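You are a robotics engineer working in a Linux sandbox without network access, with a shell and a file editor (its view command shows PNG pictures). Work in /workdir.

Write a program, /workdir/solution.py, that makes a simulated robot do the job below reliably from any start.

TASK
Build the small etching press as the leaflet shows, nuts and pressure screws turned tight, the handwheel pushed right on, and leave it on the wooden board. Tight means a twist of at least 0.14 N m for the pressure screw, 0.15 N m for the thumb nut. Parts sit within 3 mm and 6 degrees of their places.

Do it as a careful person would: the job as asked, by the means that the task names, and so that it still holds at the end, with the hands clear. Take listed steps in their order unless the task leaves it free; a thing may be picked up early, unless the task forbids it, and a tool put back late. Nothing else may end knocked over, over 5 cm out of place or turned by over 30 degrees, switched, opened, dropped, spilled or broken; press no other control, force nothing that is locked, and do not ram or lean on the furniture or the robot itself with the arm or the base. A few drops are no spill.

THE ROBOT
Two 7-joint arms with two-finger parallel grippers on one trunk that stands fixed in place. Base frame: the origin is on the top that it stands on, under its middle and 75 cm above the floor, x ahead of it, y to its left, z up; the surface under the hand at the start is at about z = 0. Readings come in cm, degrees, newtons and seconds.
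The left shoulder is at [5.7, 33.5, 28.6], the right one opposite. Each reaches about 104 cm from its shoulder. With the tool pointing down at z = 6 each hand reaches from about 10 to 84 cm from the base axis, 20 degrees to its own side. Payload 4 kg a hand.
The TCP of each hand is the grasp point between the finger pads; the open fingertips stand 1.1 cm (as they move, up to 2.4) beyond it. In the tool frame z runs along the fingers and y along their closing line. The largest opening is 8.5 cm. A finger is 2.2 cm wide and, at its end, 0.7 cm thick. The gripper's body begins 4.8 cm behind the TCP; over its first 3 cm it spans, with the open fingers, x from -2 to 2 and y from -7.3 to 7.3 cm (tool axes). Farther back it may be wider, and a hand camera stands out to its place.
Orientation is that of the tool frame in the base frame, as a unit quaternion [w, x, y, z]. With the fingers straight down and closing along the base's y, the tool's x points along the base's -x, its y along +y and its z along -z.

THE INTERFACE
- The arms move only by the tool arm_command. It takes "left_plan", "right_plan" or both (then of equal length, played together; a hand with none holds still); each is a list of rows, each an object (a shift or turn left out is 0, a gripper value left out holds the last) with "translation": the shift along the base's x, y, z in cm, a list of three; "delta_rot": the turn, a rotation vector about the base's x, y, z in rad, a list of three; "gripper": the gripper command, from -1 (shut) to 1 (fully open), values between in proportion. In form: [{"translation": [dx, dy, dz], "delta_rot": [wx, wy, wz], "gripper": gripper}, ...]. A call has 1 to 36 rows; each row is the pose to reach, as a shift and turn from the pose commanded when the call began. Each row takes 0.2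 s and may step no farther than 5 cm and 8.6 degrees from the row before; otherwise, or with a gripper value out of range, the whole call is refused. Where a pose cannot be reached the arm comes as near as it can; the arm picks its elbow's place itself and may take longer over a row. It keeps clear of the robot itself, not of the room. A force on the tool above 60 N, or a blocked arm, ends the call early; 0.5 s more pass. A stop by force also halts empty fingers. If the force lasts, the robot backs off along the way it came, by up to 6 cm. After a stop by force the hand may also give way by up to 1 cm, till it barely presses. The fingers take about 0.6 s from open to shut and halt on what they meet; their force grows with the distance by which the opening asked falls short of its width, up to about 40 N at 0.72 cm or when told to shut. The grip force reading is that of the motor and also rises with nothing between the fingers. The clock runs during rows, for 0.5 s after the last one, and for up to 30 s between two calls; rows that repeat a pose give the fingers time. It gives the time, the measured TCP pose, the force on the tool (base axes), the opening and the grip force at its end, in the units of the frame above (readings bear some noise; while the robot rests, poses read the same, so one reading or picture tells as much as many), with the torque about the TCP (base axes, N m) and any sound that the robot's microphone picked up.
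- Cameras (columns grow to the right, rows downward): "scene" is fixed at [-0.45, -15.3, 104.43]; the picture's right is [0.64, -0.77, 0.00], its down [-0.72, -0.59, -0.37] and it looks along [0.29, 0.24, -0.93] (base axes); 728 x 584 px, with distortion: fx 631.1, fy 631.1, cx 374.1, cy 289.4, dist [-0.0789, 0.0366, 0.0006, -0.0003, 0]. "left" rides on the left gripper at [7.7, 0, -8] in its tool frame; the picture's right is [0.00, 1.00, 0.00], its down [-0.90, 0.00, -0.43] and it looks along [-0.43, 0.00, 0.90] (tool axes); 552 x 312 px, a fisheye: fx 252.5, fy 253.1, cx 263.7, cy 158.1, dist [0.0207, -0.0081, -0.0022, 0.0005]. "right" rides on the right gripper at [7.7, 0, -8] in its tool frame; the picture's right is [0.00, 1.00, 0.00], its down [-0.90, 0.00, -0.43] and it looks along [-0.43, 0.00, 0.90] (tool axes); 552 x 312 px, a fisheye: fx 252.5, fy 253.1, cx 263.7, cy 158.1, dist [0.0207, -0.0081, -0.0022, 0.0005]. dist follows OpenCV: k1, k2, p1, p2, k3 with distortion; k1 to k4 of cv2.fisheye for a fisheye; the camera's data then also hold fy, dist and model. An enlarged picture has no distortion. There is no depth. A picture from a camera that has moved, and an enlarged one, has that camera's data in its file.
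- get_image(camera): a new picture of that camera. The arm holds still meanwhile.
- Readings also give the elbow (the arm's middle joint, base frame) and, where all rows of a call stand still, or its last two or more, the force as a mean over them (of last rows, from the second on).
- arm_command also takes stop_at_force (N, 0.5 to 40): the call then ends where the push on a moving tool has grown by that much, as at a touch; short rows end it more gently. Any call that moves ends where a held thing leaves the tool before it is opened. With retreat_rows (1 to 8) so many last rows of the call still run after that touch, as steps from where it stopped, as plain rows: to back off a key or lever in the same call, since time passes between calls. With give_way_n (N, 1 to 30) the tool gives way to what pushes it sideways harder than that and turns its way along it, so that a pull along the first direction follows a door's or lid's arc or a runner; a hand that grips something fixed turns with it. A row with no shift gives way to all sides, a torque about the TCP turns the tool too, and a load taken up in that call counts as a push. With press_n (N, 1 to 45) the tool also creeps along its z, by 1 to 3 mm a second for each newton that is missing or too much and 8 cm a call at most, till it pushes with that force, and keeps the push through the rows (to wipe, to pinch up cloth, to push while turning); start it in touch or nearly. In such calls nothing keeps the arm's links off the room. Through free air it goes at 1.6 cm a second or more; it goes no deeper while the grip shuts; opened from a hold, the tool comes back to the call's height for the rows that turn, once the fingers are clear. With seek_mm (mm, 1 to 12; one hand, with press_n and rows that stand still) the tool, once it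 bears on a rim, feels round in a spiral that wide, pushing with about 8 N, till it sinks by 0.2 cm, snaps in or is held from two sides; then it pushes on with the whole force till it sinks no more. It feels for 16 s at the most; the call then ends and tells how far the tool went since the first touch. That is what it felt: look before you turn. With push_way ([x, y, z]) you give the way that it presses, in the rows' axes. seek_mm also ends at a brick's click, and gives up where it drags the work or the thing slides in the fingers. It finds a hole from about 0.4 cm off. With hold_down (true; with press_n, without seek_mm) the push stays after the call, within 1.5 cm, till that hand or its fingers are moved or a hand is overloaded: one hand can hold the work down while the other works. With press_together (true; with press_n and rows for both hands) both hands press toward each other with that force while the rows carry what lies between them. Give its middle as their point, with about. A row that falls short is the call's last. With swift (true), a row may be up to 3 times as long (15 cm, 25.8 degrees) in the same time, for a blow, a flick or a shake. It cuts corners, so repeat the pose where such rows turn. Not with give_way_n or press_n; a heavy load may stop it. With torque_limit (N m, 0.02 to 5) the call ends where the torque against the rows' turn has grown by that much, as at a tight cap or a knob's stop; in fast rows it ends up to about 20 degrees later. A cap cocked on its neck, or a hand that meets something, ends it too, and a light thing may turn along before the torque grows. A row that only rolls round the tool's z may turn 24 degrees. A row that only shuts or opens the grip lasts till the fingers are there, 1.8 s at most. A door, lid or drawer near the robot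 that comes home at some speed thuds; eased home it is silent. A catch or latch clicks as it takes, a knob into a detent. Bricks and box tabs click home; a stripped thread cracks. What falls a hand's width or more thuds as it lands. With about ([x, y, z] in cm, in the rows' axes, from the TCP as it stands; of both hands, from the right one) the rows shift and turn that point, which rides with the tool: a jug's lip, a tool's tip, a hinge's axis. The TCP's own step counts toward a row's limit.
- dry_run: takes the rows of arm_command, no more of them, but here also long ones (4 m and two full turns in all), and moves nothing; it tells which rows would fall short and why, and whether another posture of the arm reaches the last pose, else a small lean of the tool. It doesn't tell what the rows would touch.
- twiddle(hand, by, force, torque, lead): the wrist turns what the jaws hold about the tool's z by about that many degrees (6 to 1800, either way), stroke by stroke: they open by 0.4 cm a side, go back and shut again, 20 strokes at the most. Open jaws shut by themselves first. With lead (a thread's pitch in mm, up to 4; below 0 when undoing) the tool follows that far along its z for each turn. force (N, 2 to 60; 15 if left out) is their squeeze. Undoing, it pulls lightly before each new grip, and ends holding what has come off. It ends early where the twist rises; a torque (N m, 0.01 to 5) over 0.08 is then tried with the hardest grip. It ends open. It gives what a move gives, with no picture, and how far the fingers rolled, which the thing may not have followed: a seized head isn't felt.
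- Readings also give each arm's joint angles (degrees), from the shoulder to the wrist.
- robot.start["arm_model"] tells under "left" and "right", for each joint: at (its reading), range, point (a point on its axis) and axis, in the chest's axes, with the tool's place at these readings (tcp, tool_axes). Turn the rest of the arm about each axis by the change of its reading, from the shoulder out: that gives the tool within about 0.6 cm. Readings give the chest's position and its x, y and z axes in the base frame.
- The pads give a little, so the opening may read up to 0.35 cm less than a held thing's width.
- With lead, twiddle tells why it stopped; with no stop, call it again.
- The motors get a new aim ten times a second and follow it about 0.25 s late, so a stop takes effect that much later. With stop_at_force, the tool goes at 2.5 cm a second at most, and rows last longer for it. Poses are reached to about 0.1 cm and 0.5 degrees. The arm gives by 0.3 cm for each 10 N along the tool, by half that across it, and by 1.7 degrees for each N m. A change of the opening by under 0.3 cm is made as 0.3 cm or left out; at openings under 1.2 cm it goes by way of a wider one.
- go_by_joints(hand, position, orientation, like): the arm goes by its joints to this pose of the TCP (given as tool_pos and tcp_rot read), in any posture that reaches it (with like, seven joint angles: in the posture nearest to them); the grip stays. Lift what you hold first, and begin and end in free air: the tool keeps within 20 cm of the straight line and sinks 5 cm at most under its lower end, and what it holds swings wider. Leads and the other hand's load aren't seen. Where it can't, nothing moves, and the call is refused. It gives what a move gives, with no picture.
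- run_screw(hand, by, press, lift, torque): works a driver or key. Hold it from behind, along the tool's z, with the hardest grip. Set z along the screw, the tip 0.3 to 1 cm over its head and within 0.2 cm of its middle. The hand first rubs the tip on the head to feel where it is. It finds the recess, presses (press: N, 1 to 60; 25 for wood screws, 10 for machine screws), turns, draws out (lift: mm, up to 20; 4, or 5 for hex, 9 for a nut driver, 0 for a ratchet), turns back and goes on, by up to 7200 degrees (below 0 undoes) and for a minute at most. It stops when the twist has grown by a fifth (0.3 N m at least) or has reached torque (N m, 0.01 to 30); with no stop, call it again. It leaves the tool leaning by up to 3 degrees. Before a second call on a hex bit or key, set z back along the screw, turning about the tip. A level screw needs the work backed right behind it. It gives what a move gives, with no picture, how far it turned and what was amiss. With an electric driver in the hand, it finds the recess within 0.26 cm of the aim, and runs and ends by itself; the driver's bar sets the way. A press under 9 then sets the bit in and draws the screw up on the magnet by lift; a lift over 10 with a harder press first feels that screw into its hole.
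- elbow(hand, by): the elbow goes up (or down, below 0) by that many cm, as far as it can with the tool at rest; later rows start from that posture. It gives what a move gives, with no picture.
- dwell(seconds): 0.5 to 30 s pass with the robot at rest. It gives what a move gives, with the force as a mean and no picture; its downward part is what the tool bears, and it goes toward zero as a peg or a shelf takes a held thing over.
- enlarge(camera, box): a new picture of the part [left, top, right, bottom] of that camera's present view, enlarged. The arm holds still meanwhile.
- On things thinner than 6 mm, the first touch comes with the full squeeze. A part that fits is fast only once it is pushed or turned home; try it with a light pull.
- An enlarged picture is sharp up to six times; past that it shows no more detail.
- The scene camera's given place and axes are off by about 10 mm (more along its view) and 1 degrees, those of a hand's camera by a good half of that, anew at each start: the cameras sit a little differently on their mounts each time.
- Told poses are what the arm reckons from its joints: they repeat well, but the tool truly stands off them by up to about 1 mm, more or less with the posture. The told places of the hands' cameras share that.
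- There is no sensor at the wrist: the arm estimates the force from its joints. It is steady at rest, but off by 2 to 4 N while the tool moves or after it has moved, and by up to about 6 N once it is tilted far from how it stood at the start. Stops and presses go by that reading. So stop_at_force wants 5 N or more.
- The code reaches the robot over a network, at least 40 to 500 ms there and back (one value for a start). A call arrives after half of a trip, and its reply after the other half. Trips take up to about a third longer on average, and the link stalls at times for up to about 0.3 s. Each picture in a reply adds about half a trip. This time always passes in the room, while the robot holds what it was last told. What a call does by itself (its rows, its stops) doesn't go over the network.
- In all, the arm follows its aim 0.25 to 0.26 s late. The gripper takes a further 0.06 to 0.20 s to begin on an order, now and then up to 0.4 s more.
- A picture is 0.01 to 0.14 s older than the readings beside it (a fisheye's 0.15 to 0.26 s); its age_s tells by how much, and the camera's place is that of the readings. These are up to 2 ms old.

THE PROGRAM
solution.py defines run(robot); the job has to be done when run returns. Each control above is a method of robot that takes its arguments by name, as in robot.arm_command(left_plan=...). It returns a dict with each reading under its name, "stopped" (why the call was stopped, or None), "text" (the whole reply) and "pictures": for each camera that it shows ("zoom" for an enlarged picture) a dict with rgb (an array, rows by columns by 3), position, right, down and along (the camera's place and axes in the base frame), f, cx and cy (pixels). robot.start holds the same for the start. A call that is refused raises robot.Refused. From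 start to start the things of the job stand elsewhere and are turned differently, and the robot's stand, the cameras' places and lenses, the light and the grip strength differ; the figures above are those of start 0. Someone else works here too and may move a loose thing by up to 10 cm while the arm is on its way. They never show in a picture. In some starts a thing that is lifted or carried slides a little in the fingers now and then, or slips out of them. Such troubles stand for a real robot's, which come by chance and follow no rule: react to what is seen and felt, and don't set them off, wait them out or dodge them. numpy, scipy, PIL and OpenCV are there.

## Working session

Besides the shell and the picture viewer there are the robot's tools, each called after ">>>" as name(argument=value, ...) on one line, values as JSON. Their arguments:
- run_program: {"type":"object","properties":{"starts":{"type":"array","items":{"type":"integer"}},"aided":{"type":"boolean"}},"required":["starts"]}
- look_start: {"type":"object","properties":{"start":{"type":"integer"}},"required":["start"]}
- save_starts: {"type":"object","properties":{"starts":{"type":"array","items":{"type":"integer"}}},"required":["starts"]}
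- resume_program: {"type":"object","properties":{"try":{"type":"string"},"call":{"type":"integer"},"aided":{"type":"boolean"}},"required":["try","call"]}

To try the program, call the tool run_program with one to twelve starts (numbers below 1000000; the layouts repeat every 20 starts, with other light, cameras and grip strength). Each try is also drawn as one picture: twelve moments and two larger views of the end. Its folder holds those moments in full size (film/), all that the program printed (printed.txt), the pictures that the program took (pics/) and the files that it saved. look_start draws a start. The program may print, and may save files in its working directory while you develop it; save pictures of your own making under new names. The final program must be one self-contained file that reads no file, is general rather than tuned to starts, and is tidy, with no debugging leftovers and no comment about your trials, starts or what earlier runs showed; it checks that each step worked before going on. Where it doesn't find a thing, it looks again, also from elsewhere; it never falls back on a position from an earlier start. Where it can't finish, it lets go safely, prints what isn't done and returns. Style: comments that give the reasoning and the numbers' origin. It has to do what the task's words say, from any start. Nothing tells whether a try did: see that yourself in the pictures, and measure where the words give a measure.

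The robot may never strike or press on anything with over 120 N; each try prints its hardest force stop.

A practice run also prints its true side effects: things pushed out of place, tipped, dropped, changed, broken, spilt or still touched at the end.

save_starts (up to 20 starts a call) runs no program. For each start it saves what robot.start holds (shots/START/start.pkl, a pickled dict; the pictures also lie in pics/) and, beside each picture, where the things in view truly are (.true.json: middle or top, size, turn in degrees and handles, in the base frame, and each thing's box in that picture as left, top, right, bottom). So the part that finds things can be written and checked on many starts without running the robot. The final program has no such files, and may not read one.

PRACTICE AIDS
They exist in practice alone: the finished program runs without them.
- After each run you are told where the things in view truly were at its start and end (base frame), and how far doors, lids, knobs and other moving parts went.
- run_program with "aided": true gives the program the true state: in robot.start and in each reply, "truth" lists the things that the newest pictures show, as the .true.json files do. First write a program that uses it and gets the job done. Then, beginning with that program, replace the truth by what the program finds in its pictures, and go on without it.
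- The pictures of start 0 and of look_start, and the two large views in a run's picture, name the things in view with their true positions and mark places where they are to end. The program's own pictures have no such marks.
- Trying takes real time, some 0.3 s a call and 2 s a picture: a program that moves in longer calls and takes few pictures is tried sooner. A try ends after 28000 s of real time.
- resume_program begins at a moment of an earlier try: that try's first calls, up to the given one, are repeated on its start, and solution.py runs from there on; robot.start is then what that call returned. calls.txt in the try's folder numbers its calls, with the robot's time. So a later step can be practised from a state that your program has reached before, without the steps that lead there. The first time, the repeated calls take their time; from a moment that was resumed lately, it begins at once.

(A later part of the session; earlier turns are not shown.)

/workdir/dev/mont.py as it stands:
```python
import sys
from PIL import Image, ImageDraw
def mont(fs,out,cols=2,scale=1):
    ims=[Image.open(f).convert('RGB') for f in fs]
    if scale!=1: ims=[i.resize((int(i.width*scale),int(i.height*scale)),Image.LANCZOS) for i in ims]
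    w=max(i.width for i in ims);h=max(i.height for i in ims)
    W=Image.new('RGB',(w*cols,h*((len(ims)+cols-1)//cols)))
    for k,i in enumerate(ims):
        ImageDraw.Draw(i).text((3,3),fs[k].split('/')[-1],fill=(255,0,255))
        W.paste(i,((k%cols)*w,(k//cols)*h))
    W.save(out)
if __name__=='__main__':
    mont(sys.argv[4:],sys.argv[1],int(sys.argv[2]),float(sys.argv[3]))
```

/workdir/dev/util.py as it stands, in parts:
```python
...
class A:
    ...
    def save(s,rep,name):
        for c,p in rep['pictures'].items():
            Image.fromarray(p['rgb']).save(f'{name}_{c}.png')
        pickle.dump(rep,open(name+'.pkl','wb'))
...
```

View /tmp/a.png

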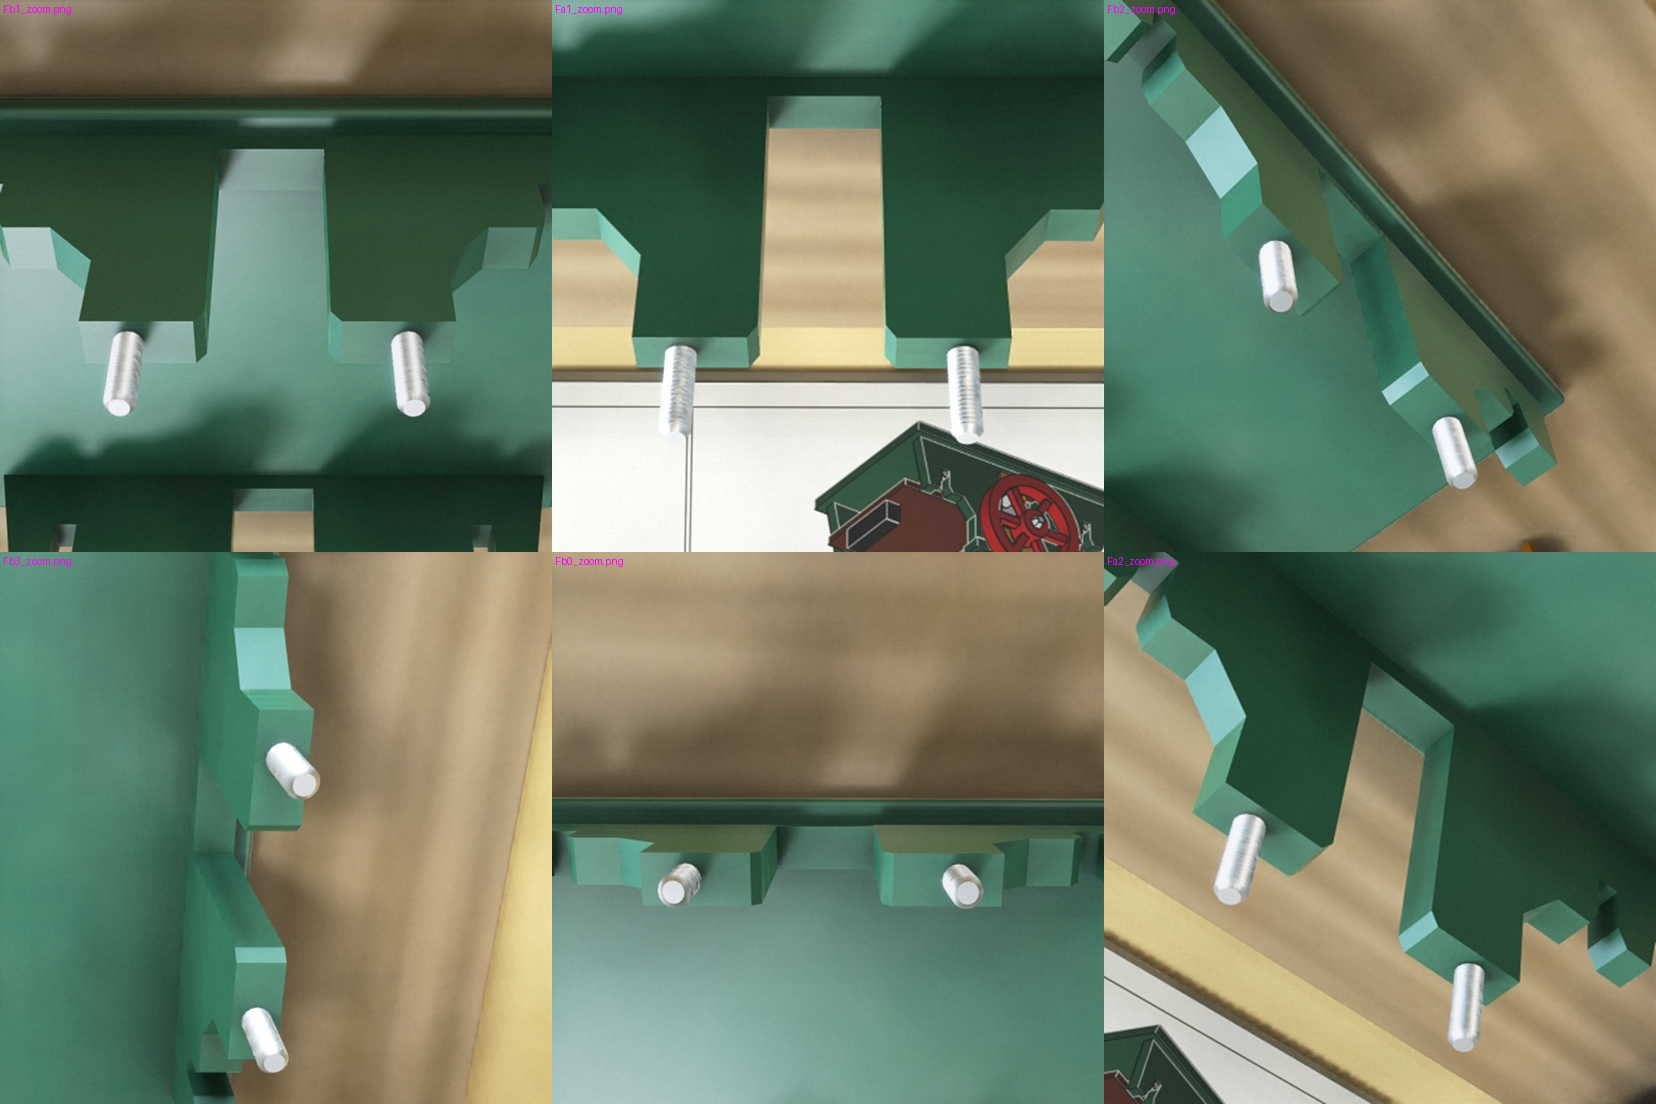

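View /tmp/b.png

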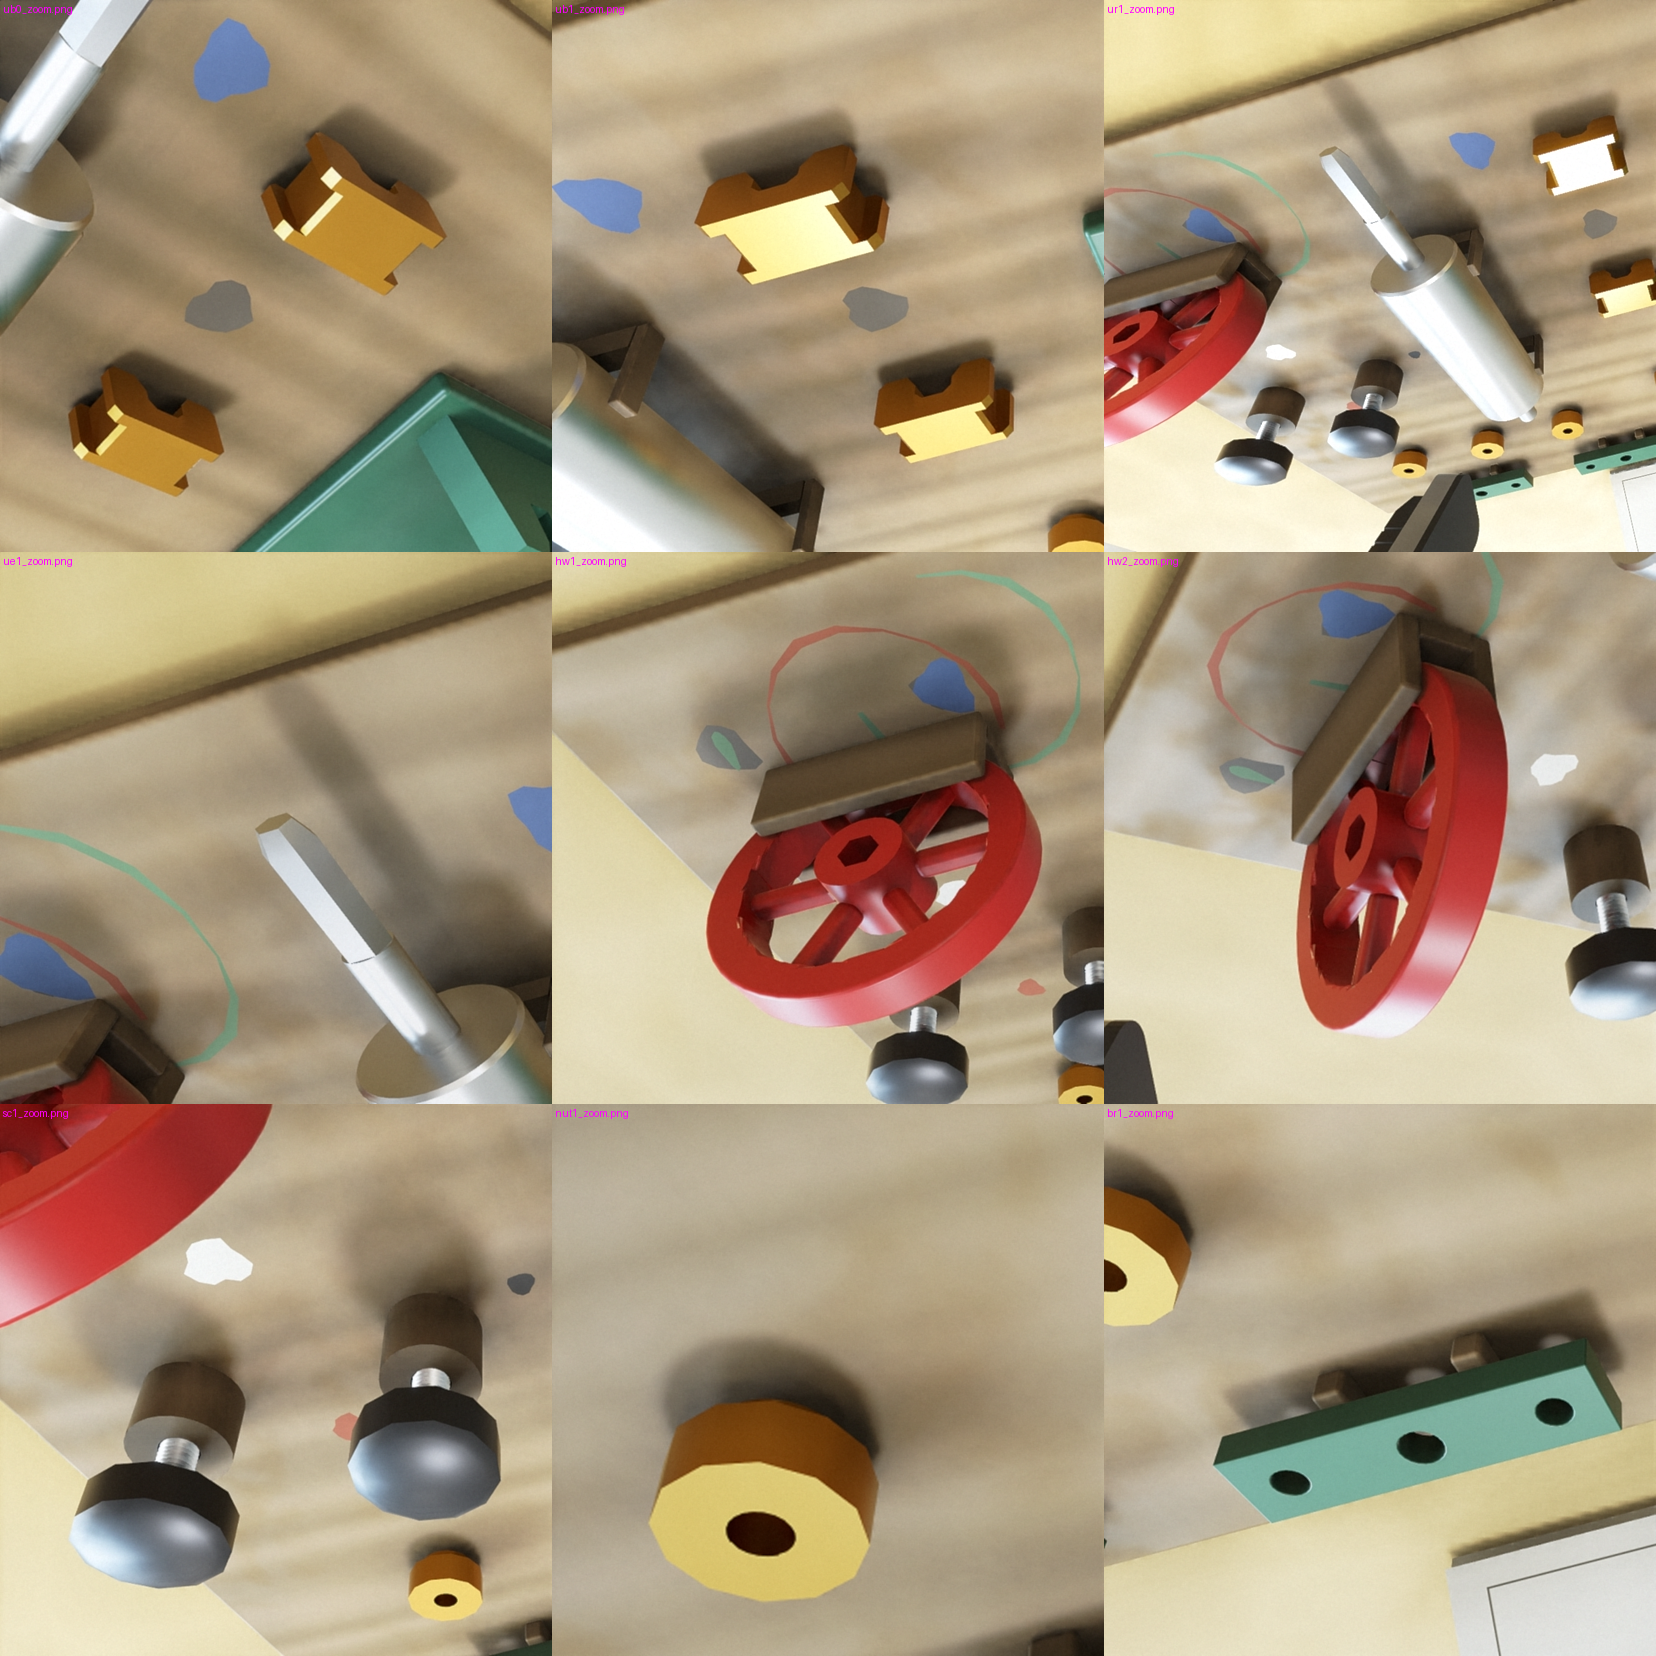

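```bash
cd /workdir/runs/003_start0; python3 ../../dev/mont.py /tmp/a.png 3 1 lb0_zoom.png lb1_zoom.png lb2_zoom.png lr0_zoom.png gr0_zoom.png gr1_zoom.png bed0_zoom.png bed1_zoom.png bed3_zoom.png
```

```text
(no output)
```

View /tmp/a.png

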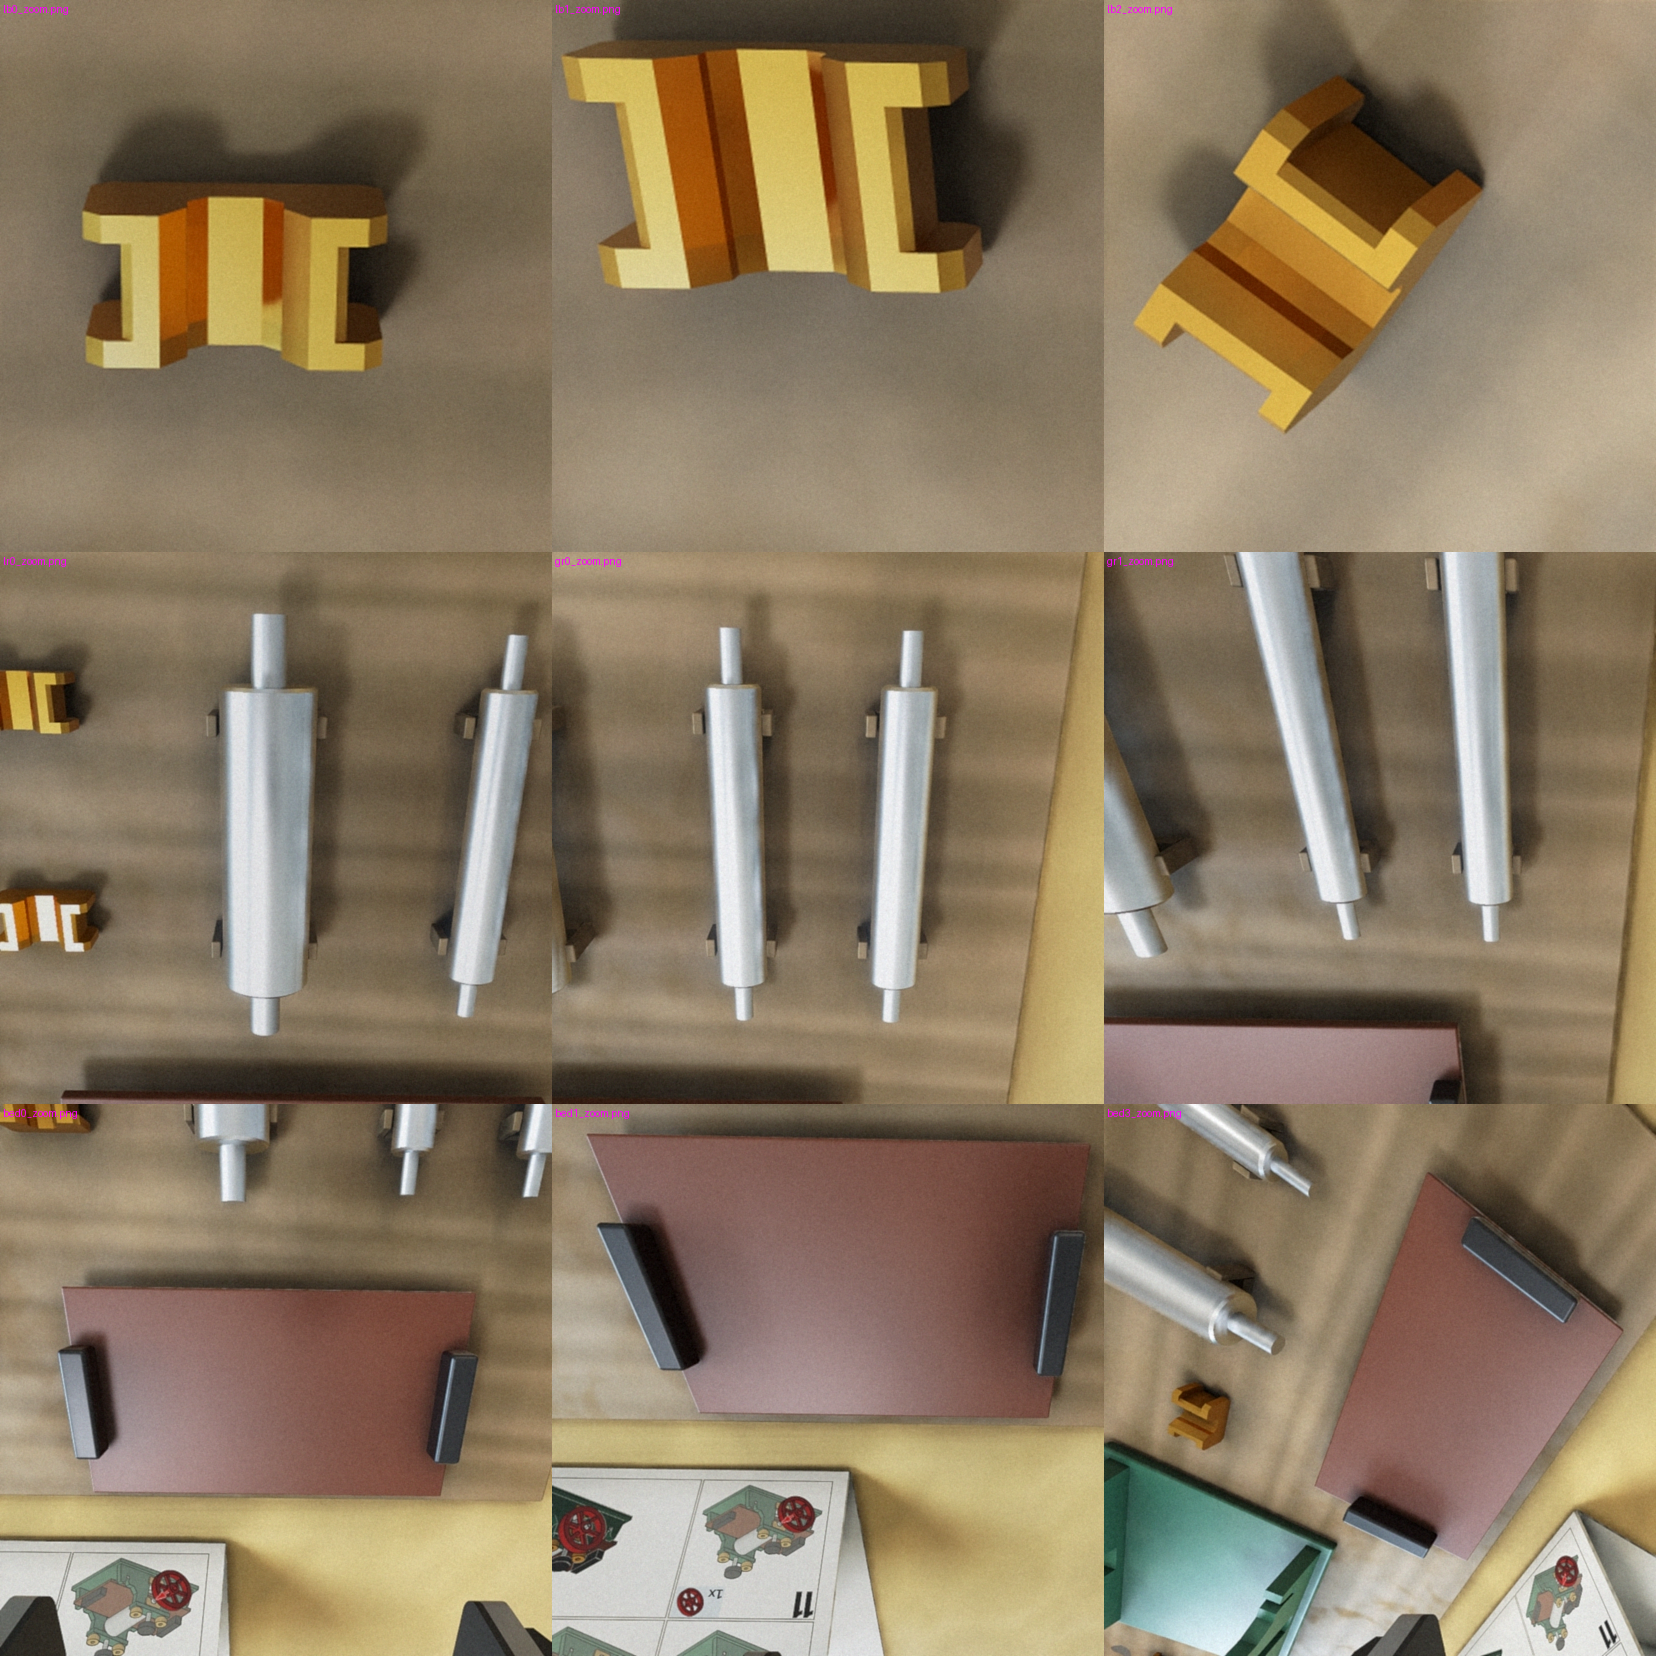

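```bash
cd /workdir; cat > dev/rough.py <<'EOF'
import pickle,numpy as np
from scipy.optimize import least_squares
from scipy.spatial.transform import Rotation as Rot
D='runs/003_start0/'
def pic(n): return pickle.load(open(D+n+'.pkl','rb'))['pictures']['zoom']
def cam(p,c):
    R=np.array([p['right'],p['down'],p['along']]).T
    return p['position']+R@c[:3], R@Rot.from_rotvec(c[3:6]).as_matrix()
def proj(p,c,P):
    t,R=cam(p,c); d=(np.array(P)-t)@R
    return np.array([p['cx']+p['f']*d[0]/d[2],p['cy']+p['f']*d[1]/d[2]])
def back(p,c,uv,ax,val):
    t,R=cam(p,c); r=R@np.array([(uv[0]-p['cx'])/p['f'],(uv[1]-p['cy'])/p['f'],1])
    return t+r*(val-t[ax])/r[ax]
obs=[('Fb1',-1,-1,(119,407)),('Fb1',-1,1,(413,407)),('Fb2',-1,-1,(177,301)),('Fb2',-1,1,(359,479)),('Fa2',1,-1,(126,343)),('Fa2',1,1,(359,491)),
('Fb3',-1,-1,(304,233)),('Fb3',-1,1,(274,510)),('Fb0',-1,-1,(121,339)),('Fb0',-1,1,(415,341)),('F0',1,-1,(210,478)),('F0',1,1,(334,478)),('F3',1,-1,(125,294)),('F3',1,1,(139,421)),('F3',-1,1,(405,421)),('F4',1,-1,(126,362)),('F4',-1,-1,(412,362))]
P={n:pic(n) for n in set(o[0] for o in obs)|{'Fa1','F1'}}
def res(x):
    return np.concatenate([proj(P[n],x,[x[8]+a*x[6],x[9]+b*x[7],10.6])-uv for n,a,b,uv in obs])
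s=least_squares(res,[0,0,0,0,0,0,5.5,2.7,31.8,11.1]); c=s.x
if __name__=='__main__':
    print(np.round(c,3),np.degrees(c[3:6]),np.round(s.fun,1))
    O=np.array([c[8],c[9],0])
    for uv in [(219,149),(324,149),(79,321),(193,321),(342,321),(456,321),(50,227),(90,261),(488,227),(208,312)]:
        print(uv,np.round(back(P['Fb1'],c,uv,0,c[8]-c[6]-.5)-O,2))
    for uv in [(217,96),(329,96),(81,337),(196,337),(345,337),(460,337),(44,209),(88,254),(499,210),(454,255),(333,328),(300,76)]:
        print(uv,np.round(back(P['Fa1'],c,uv,0,c[8]+c[6]-.5)-O,2))
    for uv in [(84,167),(82,214),(104,214),(117,192),(132,192),(135,214),(168,214),(463,167),(465,214)]:
        print(uv,np.round(back(P['F1'],c,uv,0,c[8]-c[6]-.5)-O,2))
EOF
python3 dev/rough.py; cd runs/003_start0; python3 -c "
from PIL import Image
a=Image.open('F1_zoom.png').crop((60,130,260,270)).resize((1000,700),Image.BICUBIC); b=Image.open('F1_zoom.png').crop((110,330,260,470)).resize((750,700),Image.BICUBIC)
W=Image.new('RGB',(1750,700));W.paste(a,(0,0));W.paste(b,(1000,0));W.save('/tmp/a.png')"
```

```text
[ 3.0000e-01 -5.3600e-01 -1.1850e+00  2.0000e-03 -5.0000e-03 -2.0000e-03
  5.5860e+00  2.7320e+00  3.1879e+01  1.1109e+01] [ 0.12221104 -0.30259112 -0.09528474] [-0.6  0.1 -0.1 -0.1  0.1 -1.3  0.3 -0.6 -0.5 -0.7 -0.3 -0.5 -0.7 -0.5
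 -0.2  0.1  1.   1.1  0.2 -0.3  1.   0.2 -0.   0.7 -1.1 -0.2  0.2  0.4
 -0.7  0.5  1.5  1.9  1.2  2.4]
(219, 149) [-6.09 -1.16  2.16]
(324, 149) [-6.09  1.28  2.17]
(79, 321) [-6.09 -3.63  8.67]
(193, 321) [-6.09 -1.42  8.67]
(342, 321) [-6.09  1.46  8.68]
(456, 321) [-6.09  3.67  8.68]
(50, 227) [-6.09 -4.64  5.4 ]
(90, 261) [-6.09 -3.64  6.66]
(488, 227) [-6.09  4.68  5.42]
(208, 312) [-6.09 -1.14  8.38]
(217, 96) [ 5.09 -1.19  2.16]
(329, 96) [5.09 1.27 2.16]
(81, 337) [ 5.09 -3.62  8.66]
(196, 337) [ 5.09 -1.41  8.66]
(345, 337) [5.09 1.46 8.66]
(460, 337) [5.09 3.67 8.66]
(44, 209) [ 5.09 -4.66  5.42]
(88, 254) [ 5.09 -3.66  6.61]
(499, 210) [5.09 4.7  5.45]
(454, 255) [5.09 3.69 6.64]
(333, 328) [5.09 1.23 8.45]
(300, 76) [5.09 0.64 1.54]
(84, 167) [-6.09 -8.43  1.59]
(82, 214) [-6.09 -7.68  5.36]
(104, 214) [-6.09 -6.79  5.36]
(117, 192) [-6.09 -6.57  3.69]
(132, 192) [-6.09 -5.93  3.7 ]
(135, 214) [-6.09 -5.53  5.36]
(168, 214) [-6.09 -4.2   5.37]
(463, 167) [-6.09  8.46  1.66]
(465, 214) [-6.09  7.77  5.4 ]
```

View /tmp/a.png

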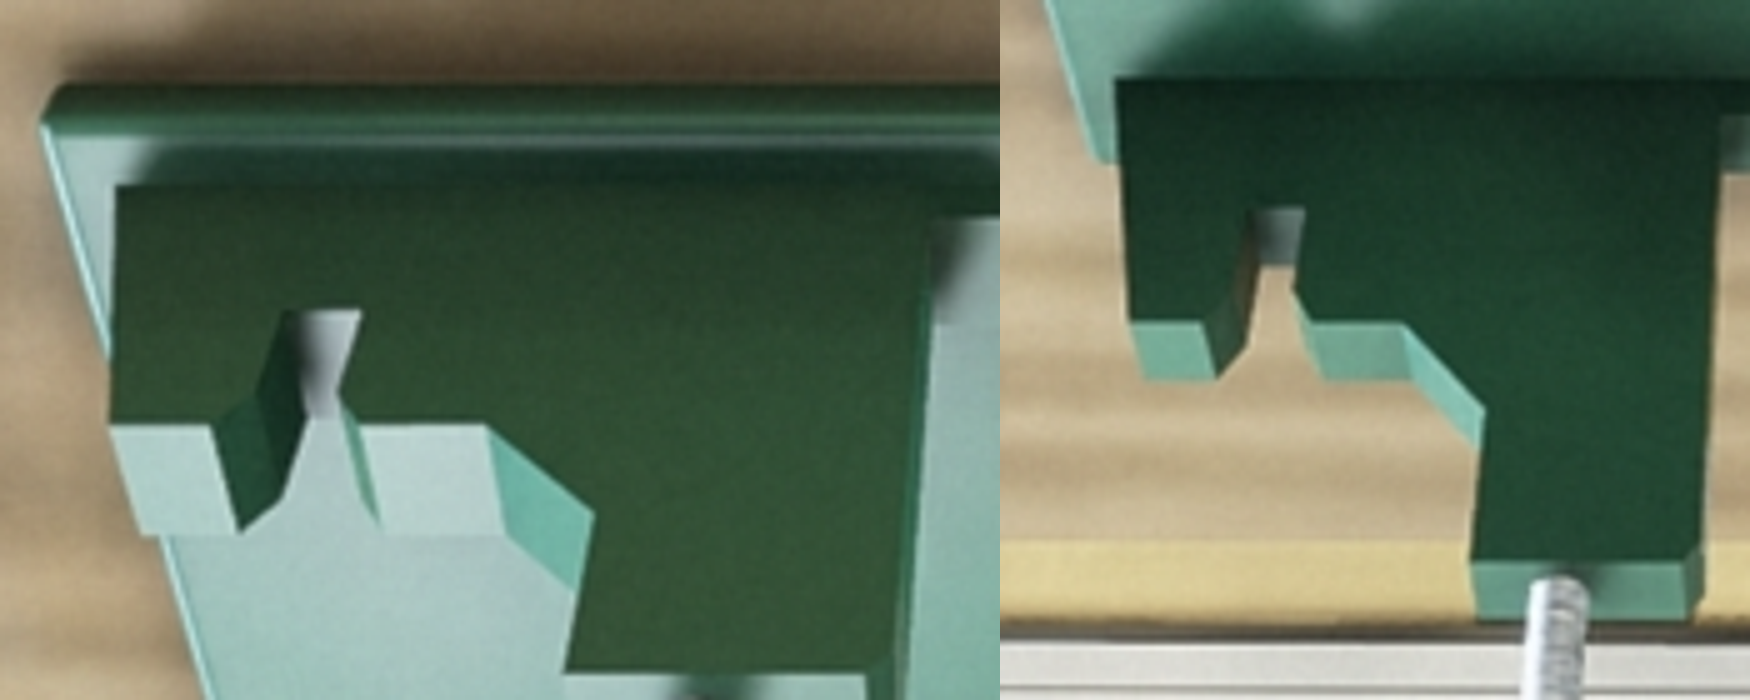

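```bash
cd /workdir; mkdir -p src; cat > src/a_base.py <<'EOF'
import itertools
import math

import cv2
import numpy as np
from scipy.spatial import ConvexHull
from scipy.spatial.transform import Rotation


# ----------------------------------------------------------------------------------------------
# Poses: 4 x 4 matrices, lengths in cm, angles in degrees
# ----------------------------------------------------------------------------------------------

def shift(x=0.0, y=0.0, z=0.0):
    pose = np.eye(4)
    pose[:3, 3] = x, y, z
    return pose


def turn(x=0.0, y=0.0, z=0.0):
    """The pose that turns by this rotation vector."""
    pose = np.eye(4)
    pose[:3, :3] = cv2.Rodrigues(np.radians([float(x), float(y), float(z)]))[0]
    return pose


def inv(pose):
    back = np.eye(4)
    back[:3, :3] = pose[:3, :3].T
    back[:3, 3] = -pose[:3, :3].T @ pose[:3, 3]
    return back


def apply(pose, points):
    return np.asarray(points, float) @ pose[:3, :3].T + pose[:3, 3]


def nudged(pose, by):
    """The pose shifted by by[:3] and turned by by[3:], both in its own axes."""
    return pose @ shift(*by[:3]) @ turn(*by[3:6])


def turn_of(pose):
    return np.degrees(Rotation.from_matrix(pose[:3, :3]).as_rotvec())


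def yaw_of(pose):
    return math.degrees(math.atan2(pose[1, 0], pose[0, 0]))


def wrap(angle, period=360.0):
    return (angle + period / 2) % period - period / 2


def norm(vector):
    return float(np.linalg.norm(vector))


EOF
cat > src/b_shape.py <<'EOF'
# ----------------------------------------------------------------------------------------------
# Shapes: unions of convex solids, with the edges that a camera can see on them
# ----------------------------------------------------------------------------------------------

def box(xs, ys, zs):
    return np.array(list(itertools.product(xs, ys, zs)), float)


def slab(xs, outline):
    """A convex outline of (y, z) corners, drawn out along x."""
    return np.array([(x, y, z) for x in xs for y, z in outline], float)


def lathe(profile, axis=2, at=(0, 0, 0), sides=32):
    """A convex body of revolution from (place along the axis, radius) pairs."""
    angles = np.arange(sides) * 2 * np.pi / sides
    points = np.array([(r * np.cos(a), r * np.sin(a), h) for h, r in profile for a in angles])
    return np.roll(points, axis + 1, axis=1) + at


def mirrored(solids, *axes):
    for axis in axes:
        solids = solids + [solid * np.where(np.arange(3) == axis, -1, 1) for solid in solids]
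    return solids


class Shape:
    """Solids hide what lies behind them; loops are the rims of holes; bulk has no sharp edge."""

    def __init__(self, solids, loops=(), bulk=(), step=0.15):
        self.corners = np.vstack([*solids, *loops, *bulk])
        hulls = [ConvexHull(solid) for solid in [*solids, *bulk]]
        planes = [np.unique(hull.equations.round(5) + 0.0, axis=0) for hull in hulls]
        self.planes = np.vstack(planes)
        self.firsts = np.cumsum([0] + [len(p) for p in planes[:-1]])
        edges, start = [], 0
        for hull in hulls[:len(solids)]:
            for face, others in enumerate(hull.neighbors):
                for k, other in enumerate(others):
                    normals = hull.equations[[face, other], :3]
                    if other > face and normals[0] @ normals[1] < 0.9999:
                        edges.append((*(start + np.delete(hull.simplices[face], k)), normals))
            start += len(hull.points)
        for loop in loops:
            edges += [(start + k, start + (k + 1) % len(loop), np.zeros((2, 3)))
                      for k in range(len(loop))]
            start += len(loop)
        ends, parts, faces = [], [], []
        for a, b, normals in edges:
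            count = max(1, round(norm(self.corners[b] - self.corners[a]) / step))
            ends += [(a, b)] * count
            faces += [normals] * count
            parts += [(k + 0.5) / count for k in range(count)]
        self.ends, self.parts, self.faces = np.array(ends), np.array(parts), np.array(faces)
        a, b = self.corners[self.ends.T]
        self.points = a + (b - a) * self.parts[:, None]
        self.ways = (b - a) / np.linalg.norm(b - a, axis=1, keepdims=True)
        # Facets that meet at under 35 degrees stand for a round face: only its outline shows.
        self.round = (self.faces[:, 0] * self.faces[:, 1]).sum(1) > math.cos(math.radians(35))
        self.real = self._on_crease()

    def _on_crease(self):
        """False on seams: there half or all of a small ring round the edge is inside the shape."""
        first = np.cross(self.ways, [0.31, 0.53, 0.79])
        first /= np.linalg.norm(first, axis=1, keepdims=True)
        second = np.cross(self.ways, first)
        inside = sum(self.distance(self.points + 0.01 * (np.cos(a) * first + np.sin(a) * second))
                     < 1e-4 for a in np.arange(24) * np.pi / 12)
        is_loop = ~self.faces.any(axis=(1, 2))
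        return is_loop | np.where(self.round, inside < 14, (abs(inside - 12) > 1) & (inside < 23))

    def distance(self, points):
        """How far the points lie outside (never too much; below 0 inside)."""
        heights = points @ self.planes[:, :3].T + self.planes[:, 3]
        return np.maximum.reduceat(heights, self.firsts, axis=1).min(axis=1)

    def hides(self, points, eye):
        """Which points lie behind the shape as seen from the eye."""
        here = (points @ self.planes[:, :3].T + self.planes[:, 3] + 0.012).astype(np.float32)
        there = (self.planes[:, :3] @ eye + self.planes[:, 3] + 0.012).astype(np.float32)
        cross = here / np.where(abs(here - there) < 1e-6, np.float32(1e-6), here - there)
        enter = np.maximum.reduceat(np.where(here > 0, np.where(there > 0, 2, cross), 0),
                                    self.firsts, axis=1)
        leave = np.minimum.reduceat(np.where(there > 0, cross, 1), self.firsts, axis=1)
        return (enter < leave).any(axis=1)

    def seen_from(self, eye, most=None):
        """The numbers of the edge points that show, thinned out to about so many."""
        facing = np.einsum('nij,nj->ni', self.faces, eye - self.points)
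        shown = np.flatnonzero(self.real & (~self.round | (facing[:, 0] * facing[:, 1] < 0)))
        if most and len(shown) > 2 * most:
            shown = shown[np.linspace(0, len(shown) - 1, 2 * most).astype(int)]
        return shown[~self.hides(self.points[shown], eye)]


EOF
cat > dev/dimfit.py <<'EOF'
import pickle,sys
exec(open('/workdir/src/a_base.py').read()); exec(open('/workdir/src/b_shape.py').read())
from PIL import Image
def load(path):
    r=pickle.load(open(path,'rb')); p=r['pictures']['zoom']
    T=np.eye(4); T[:3,:3]=np.array([p['right'],p['down'],p['along']]).T; T[:3,3]=p['position']
    u,_,vt=np.linalg.svd(T[:3,:3]); T[:3,:3]=u@vt
    return dict(T=T,f=p['f'],c=np.array([p['cx'],p['cy']]),img=cv2.GaussianBlur(p['rgb'].astype(np.float32),(0,0),0.8),rgb=p['rgb'],name=path,hand=r.get('hand'))
def proj(v,P): return v['c']+v['f']*P[:,:2]/P[:,2:]
def offsets(v,uv,t,reach):
    n=np.c_[-t[:,1],t[:,0]]; s=np.arange(-reach-2,reach+2.01,0.5)
    prof=0
    for k in(-2,0,2):
        q=(uv+k*t)[:,None]+s[None,:,None]*n[:,None]
        prof=prof+cv2.remap(v['img'],q.astype(np.float32),None,cv2.INTER_LINEAR,borderMode=cv2.BORDER_REPLICATE)/3
    g=np.linalg.norm(prof[:,2:]-prof[:,:-2],axis=2); s=s[1:-1]
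    pk=(g[:,1:-1]>=g[:,2:])&(g[:,1:-1]>g[:,:-2])
    val=pk*np.minimum(g[:,1:-1],12+0.1*g[:,1:-1])*np.exp(-(s[1:-1]/reach)**2)
    k=val.argmax(1)+1; i=np.arange(len(k))
    a,b,c=g[i,k-1],g[i,k],g[i,k+1]
    d=s[k]+0.5*0.5*(a-c)/np.minimum(a-2*b+c,-1e-6)
    w=np.clip((b-2.5)/6,0,1)*(val.max(1)>0)
    return n,np.where(w>0,d,0),w
def fit(build,names,x0,sig,views,place,reaches=(12,8,5,3,2,2),step=0.12):
    # build(dict)->(solids,loops,bulk); place(dict,view)->model-in-camera
    x=np.array(x0,float); D=lambda x:dict(zip(names,x))
    for reach in reaches:
        sh=Shape(*build(D(x)),step=step); obs=[]
        for v in views:
            T=place(D(x),v); idx=sh.seen_from(inv(T)[:3,3])
            uv=proj(v,apply(T,sh.points[idx])); t=proj(v,apply(T,sh.points[idx]+.01*sh.ways[idx]))-uv
            L=np.linalg.norm(t,axis=1); t/=L[:,None]+1e-9
            h,w_=v['img'].shape[:2]; ok=(uv>4).all(1)&(uv<[w_-4,h-4]).all(1)&(L>0.002*v['f']/norm(T[:3,3]))
            idx,uv,t=idx[ok],uv[ok],t[ok]
            if len(idx)==0: continue
            n,d,w=offsets(v,uv,t,reach); obs.append((v,idx,uv,n,d,w))
        def res(x):
            s,l,b=build(D(x)); C=np.vstack([*s,*l,*b]); a,b=C[sh.ends.T]; P=a+(b-a)*sh.parts[:,None]
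            return np.concatenate([((proj(v,apply(place(D(x),v),P[idx]))-uv)*n).sum(1)-d for v,idx,uv,n,d,w in obs])
        W=np.concatenate([o[5] for o in obs]); r=res(x)
        J=np.array([(res(x+1e-4*e)-r)/1e-4 for e in np.eye(len(x))]).T; dx=np.zeros(len(x))
        for it in range(8):
            w=W/(1+((r+J@dx)/(reach/4))**2)/4
            H=J.T@(J*w[:,None])+np.diag(1/np.array(sig)**2)
            dx=-np.linalg.solve(H,J.T@(w*r)+(x-x0)/np.array(sig)**2)
        x=x+dx
    r=res(x); print('n',len(r),'good',np.mean((abs(r)<1)&(W>0)).round(2),'med',np.median(abs(r[W>.5])).round(2))
    sd=np.sqrt(np.diag(np.linalg.inv(H)))
    return D(x),D(sd),sh
def draw(v,sh,T,scale=1):
    im=cv2.resize(v['rgb'],None,fx=scale,fy=scale,interpolation=cv2.INTER_CUBIC).copy()
    idx=sh.seen_from(inv(T)[:3,3]); uv=(proj(v,apply(T,sh.points[idx]))+.5)*scale-.5
    for u in uv:
        if abs(u).max()<5000: cv2.circle(im,(int(u[0]*16),int(u[1]*16)),12,(255,0,255),-1,cv2.LINE_AA,4)
    return im
def sheet(ims,out,cols=3):
    h=max(i.shape[0] for i in ims);w=max(i.shape[1] for i in ims)
    W=np.zeros((h*((len(ims)+cols-1)//cols),w*cols,3),np.uint8)
    for k,i in enumerate(ims): W[(k//cols)*h:(k//cols)*h+i.shape[0],(k%cols)*w:(k%cols)*w+i.shape[1]]=i
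    Image.fromarray(W).save(out)
EOF
cat > dev/fit_frame.py <<'EOF'
exec(open('/workdir/dev/dimfit.py').read())
def build(p):
    xs=(p['xi'],p['xo']); b=p['zb']
    q=[slab(xs,[(0,b),(p['sw'],b),(p['sw'],p['sz']),(0,p['sz'])]),
       slab(xs,[(p['sw'],b),(p['pw'],b),(p['pw'],p['top']),(p['cw'],p['top']),(p['sw'],p['cz'])]),
       slab(xs,[(p['pw'],b),(p['hw'],b),(p['hw'],p['low']),(p['pw'],p['hz'])]),
       slab(xs,[(p['hw'],b),(p['ny']-p['nw'],b),(p['ny']-p['nw'],p['mz']),(p['ny']-p['mw'],p['low']),(p['hw'],p['low'])]),
       slab(xs,[(p['ny']-p['nw'],b),(p['ny']+p['nw'],b),(p['ny']+p['nw'],p['nz']),(p['ny']-p['nw'],p['nz'])]),
       slab(xs,[(p['ny']+p['nw'],b),(p['fw'],b),(p['ew'],p['low']),(p['ny']+p['mw'],p['low']),(p['ny']+p['nw'],p['mz'])]),
       lathe([(p['top'],p['sr']),(p['sc'],p['sr']),(p['st'],p['tr'])],at=((xs[0]+xs[1])/2,p['sy'],0))]
    return mirrored(q,0,1),[],[box((-6.6,6.6),(-9,9),(0,b))]
P=dict(xi=5.08,xo=6.08,zb=.6,sw=1.22,sz=1.25,pw=3.65,top=7.75,cw=1.44,cz=7.5,hw=4.68,low=4.5,hz=5.75,ny=6.25,nw=.33,mz=4.1,mw=.62,nz=2.8,fw=8.45,ew=7.72,sr=.3,sc=9.55,st=9.7,tr=.2,sy=2.73)
S={k:.1 for k in P}
for k,v,s in zip(['c0','c1','c2','c3','c4','c5','x','y','yaw','df','dcx','dcy'],[.3,-.536,-1.185,.12,-.3,-.1,31.88,11.11,0,0,0,0],[1]*9+[1e-6]*3): P[k]=v;S[k]=s
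views=[load(f'/workdir/runs/003_start0/F{a}{n}.pkl') for a in('','a','b') for n in range(6)]
for v in views:
    v['k']=v['name'][-5]
for n in range(6):
    for j in range(6): P[f'e{n}{j}']=0;S[f'e{n}{j}']=.03 if j<3 else .05
def place(p,v):
    T=nudged(v['T'],[p[f'c{i}']+p[f'e{v["k"]}{i}'] for i in range(6)])
    return inv(T)@shift(p['x'],p['y'],0.9)@turn(z=p['yaw'])
if __name__=='__main__':
    x,sd,sh=fit(build,list(P),list(P.values()),list(S.values()),views,place,reaches=(8,5,3,2,2))
    print({k:round(float(v),3) for k,v in x.items()})
    sheet([draw(v,sh,place(x,v)) for v in [views[i] for i in(1,2,3,7,8,15)]],'/tmp/a.png')
EOF
time python3 dev/fit_frame.py
```

```text
n 23139 good 0.78 med 0.3
{'xi': 5.061, 'xo': 6.08, 'zb': 0.678, 'sw': 1.235, 'sz': 1.29, 'pw': 3.644, 'top': 7.785, 'cw': 1.436, 'cz': 7.475, 'hw': 4.657, 'low': 4.536, 'hz': 5.755, 'ny': 6.275, 'nw': 0.334, 'mz': 4.034, 'mw': 0.604, 'nz': 2.802, 'fw': 8.494, 'ew': 7.688, 'sr': 0.301, 'sc': 9.544, 'st': 9.711, 'tr': 0.2, 'sy': 2.732, 'c0': 0.281, 'c1': -0.589, 'c2': -1.144, 'c3': 0.062, 'c4': -0.229, 'c5': -0.167, 'x': 31.845, 'y': 11.092, 'yaw': 0.032, 'df': 0.0, 'dcx': 0.0, 'dcy': 0.0, 'e00': 0.012, 'e01': -0.013, 'e02': 0.033, 'e03': 0.003, 'e04': -0.055, 'e05': -0.04, 'e10': -0.005, 'e11': -0.002, 'e12': -0.003, 'e13': -0.013, 'e14': -0.074, 'e15': -0.054, 'e20': 0.009, 'e21': 0.001, 'e22': -0.007, 'e23': 0.066, 'e24': -0.015, 'e25': 0.027, 'e30': -0.012, 'e31': 0.007, 'e32': 0.003, 'e33': -0.017, 'e34': 0.071, 'e35': -0.014, 'e40': 0.005, 'e41': 0.008, 'e42': -0.058, 'e43': -0.008, 'e44': 0.019, 'e45': 0.023, 'e50': -0.008, 'e51': -0.002, 'e52': 0.032, 'e53': -0.032, 'e54': 0.054, 'e55': 0.058}
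real	0m8.301s
user	0m12.531s
sys	0m0.811s
```

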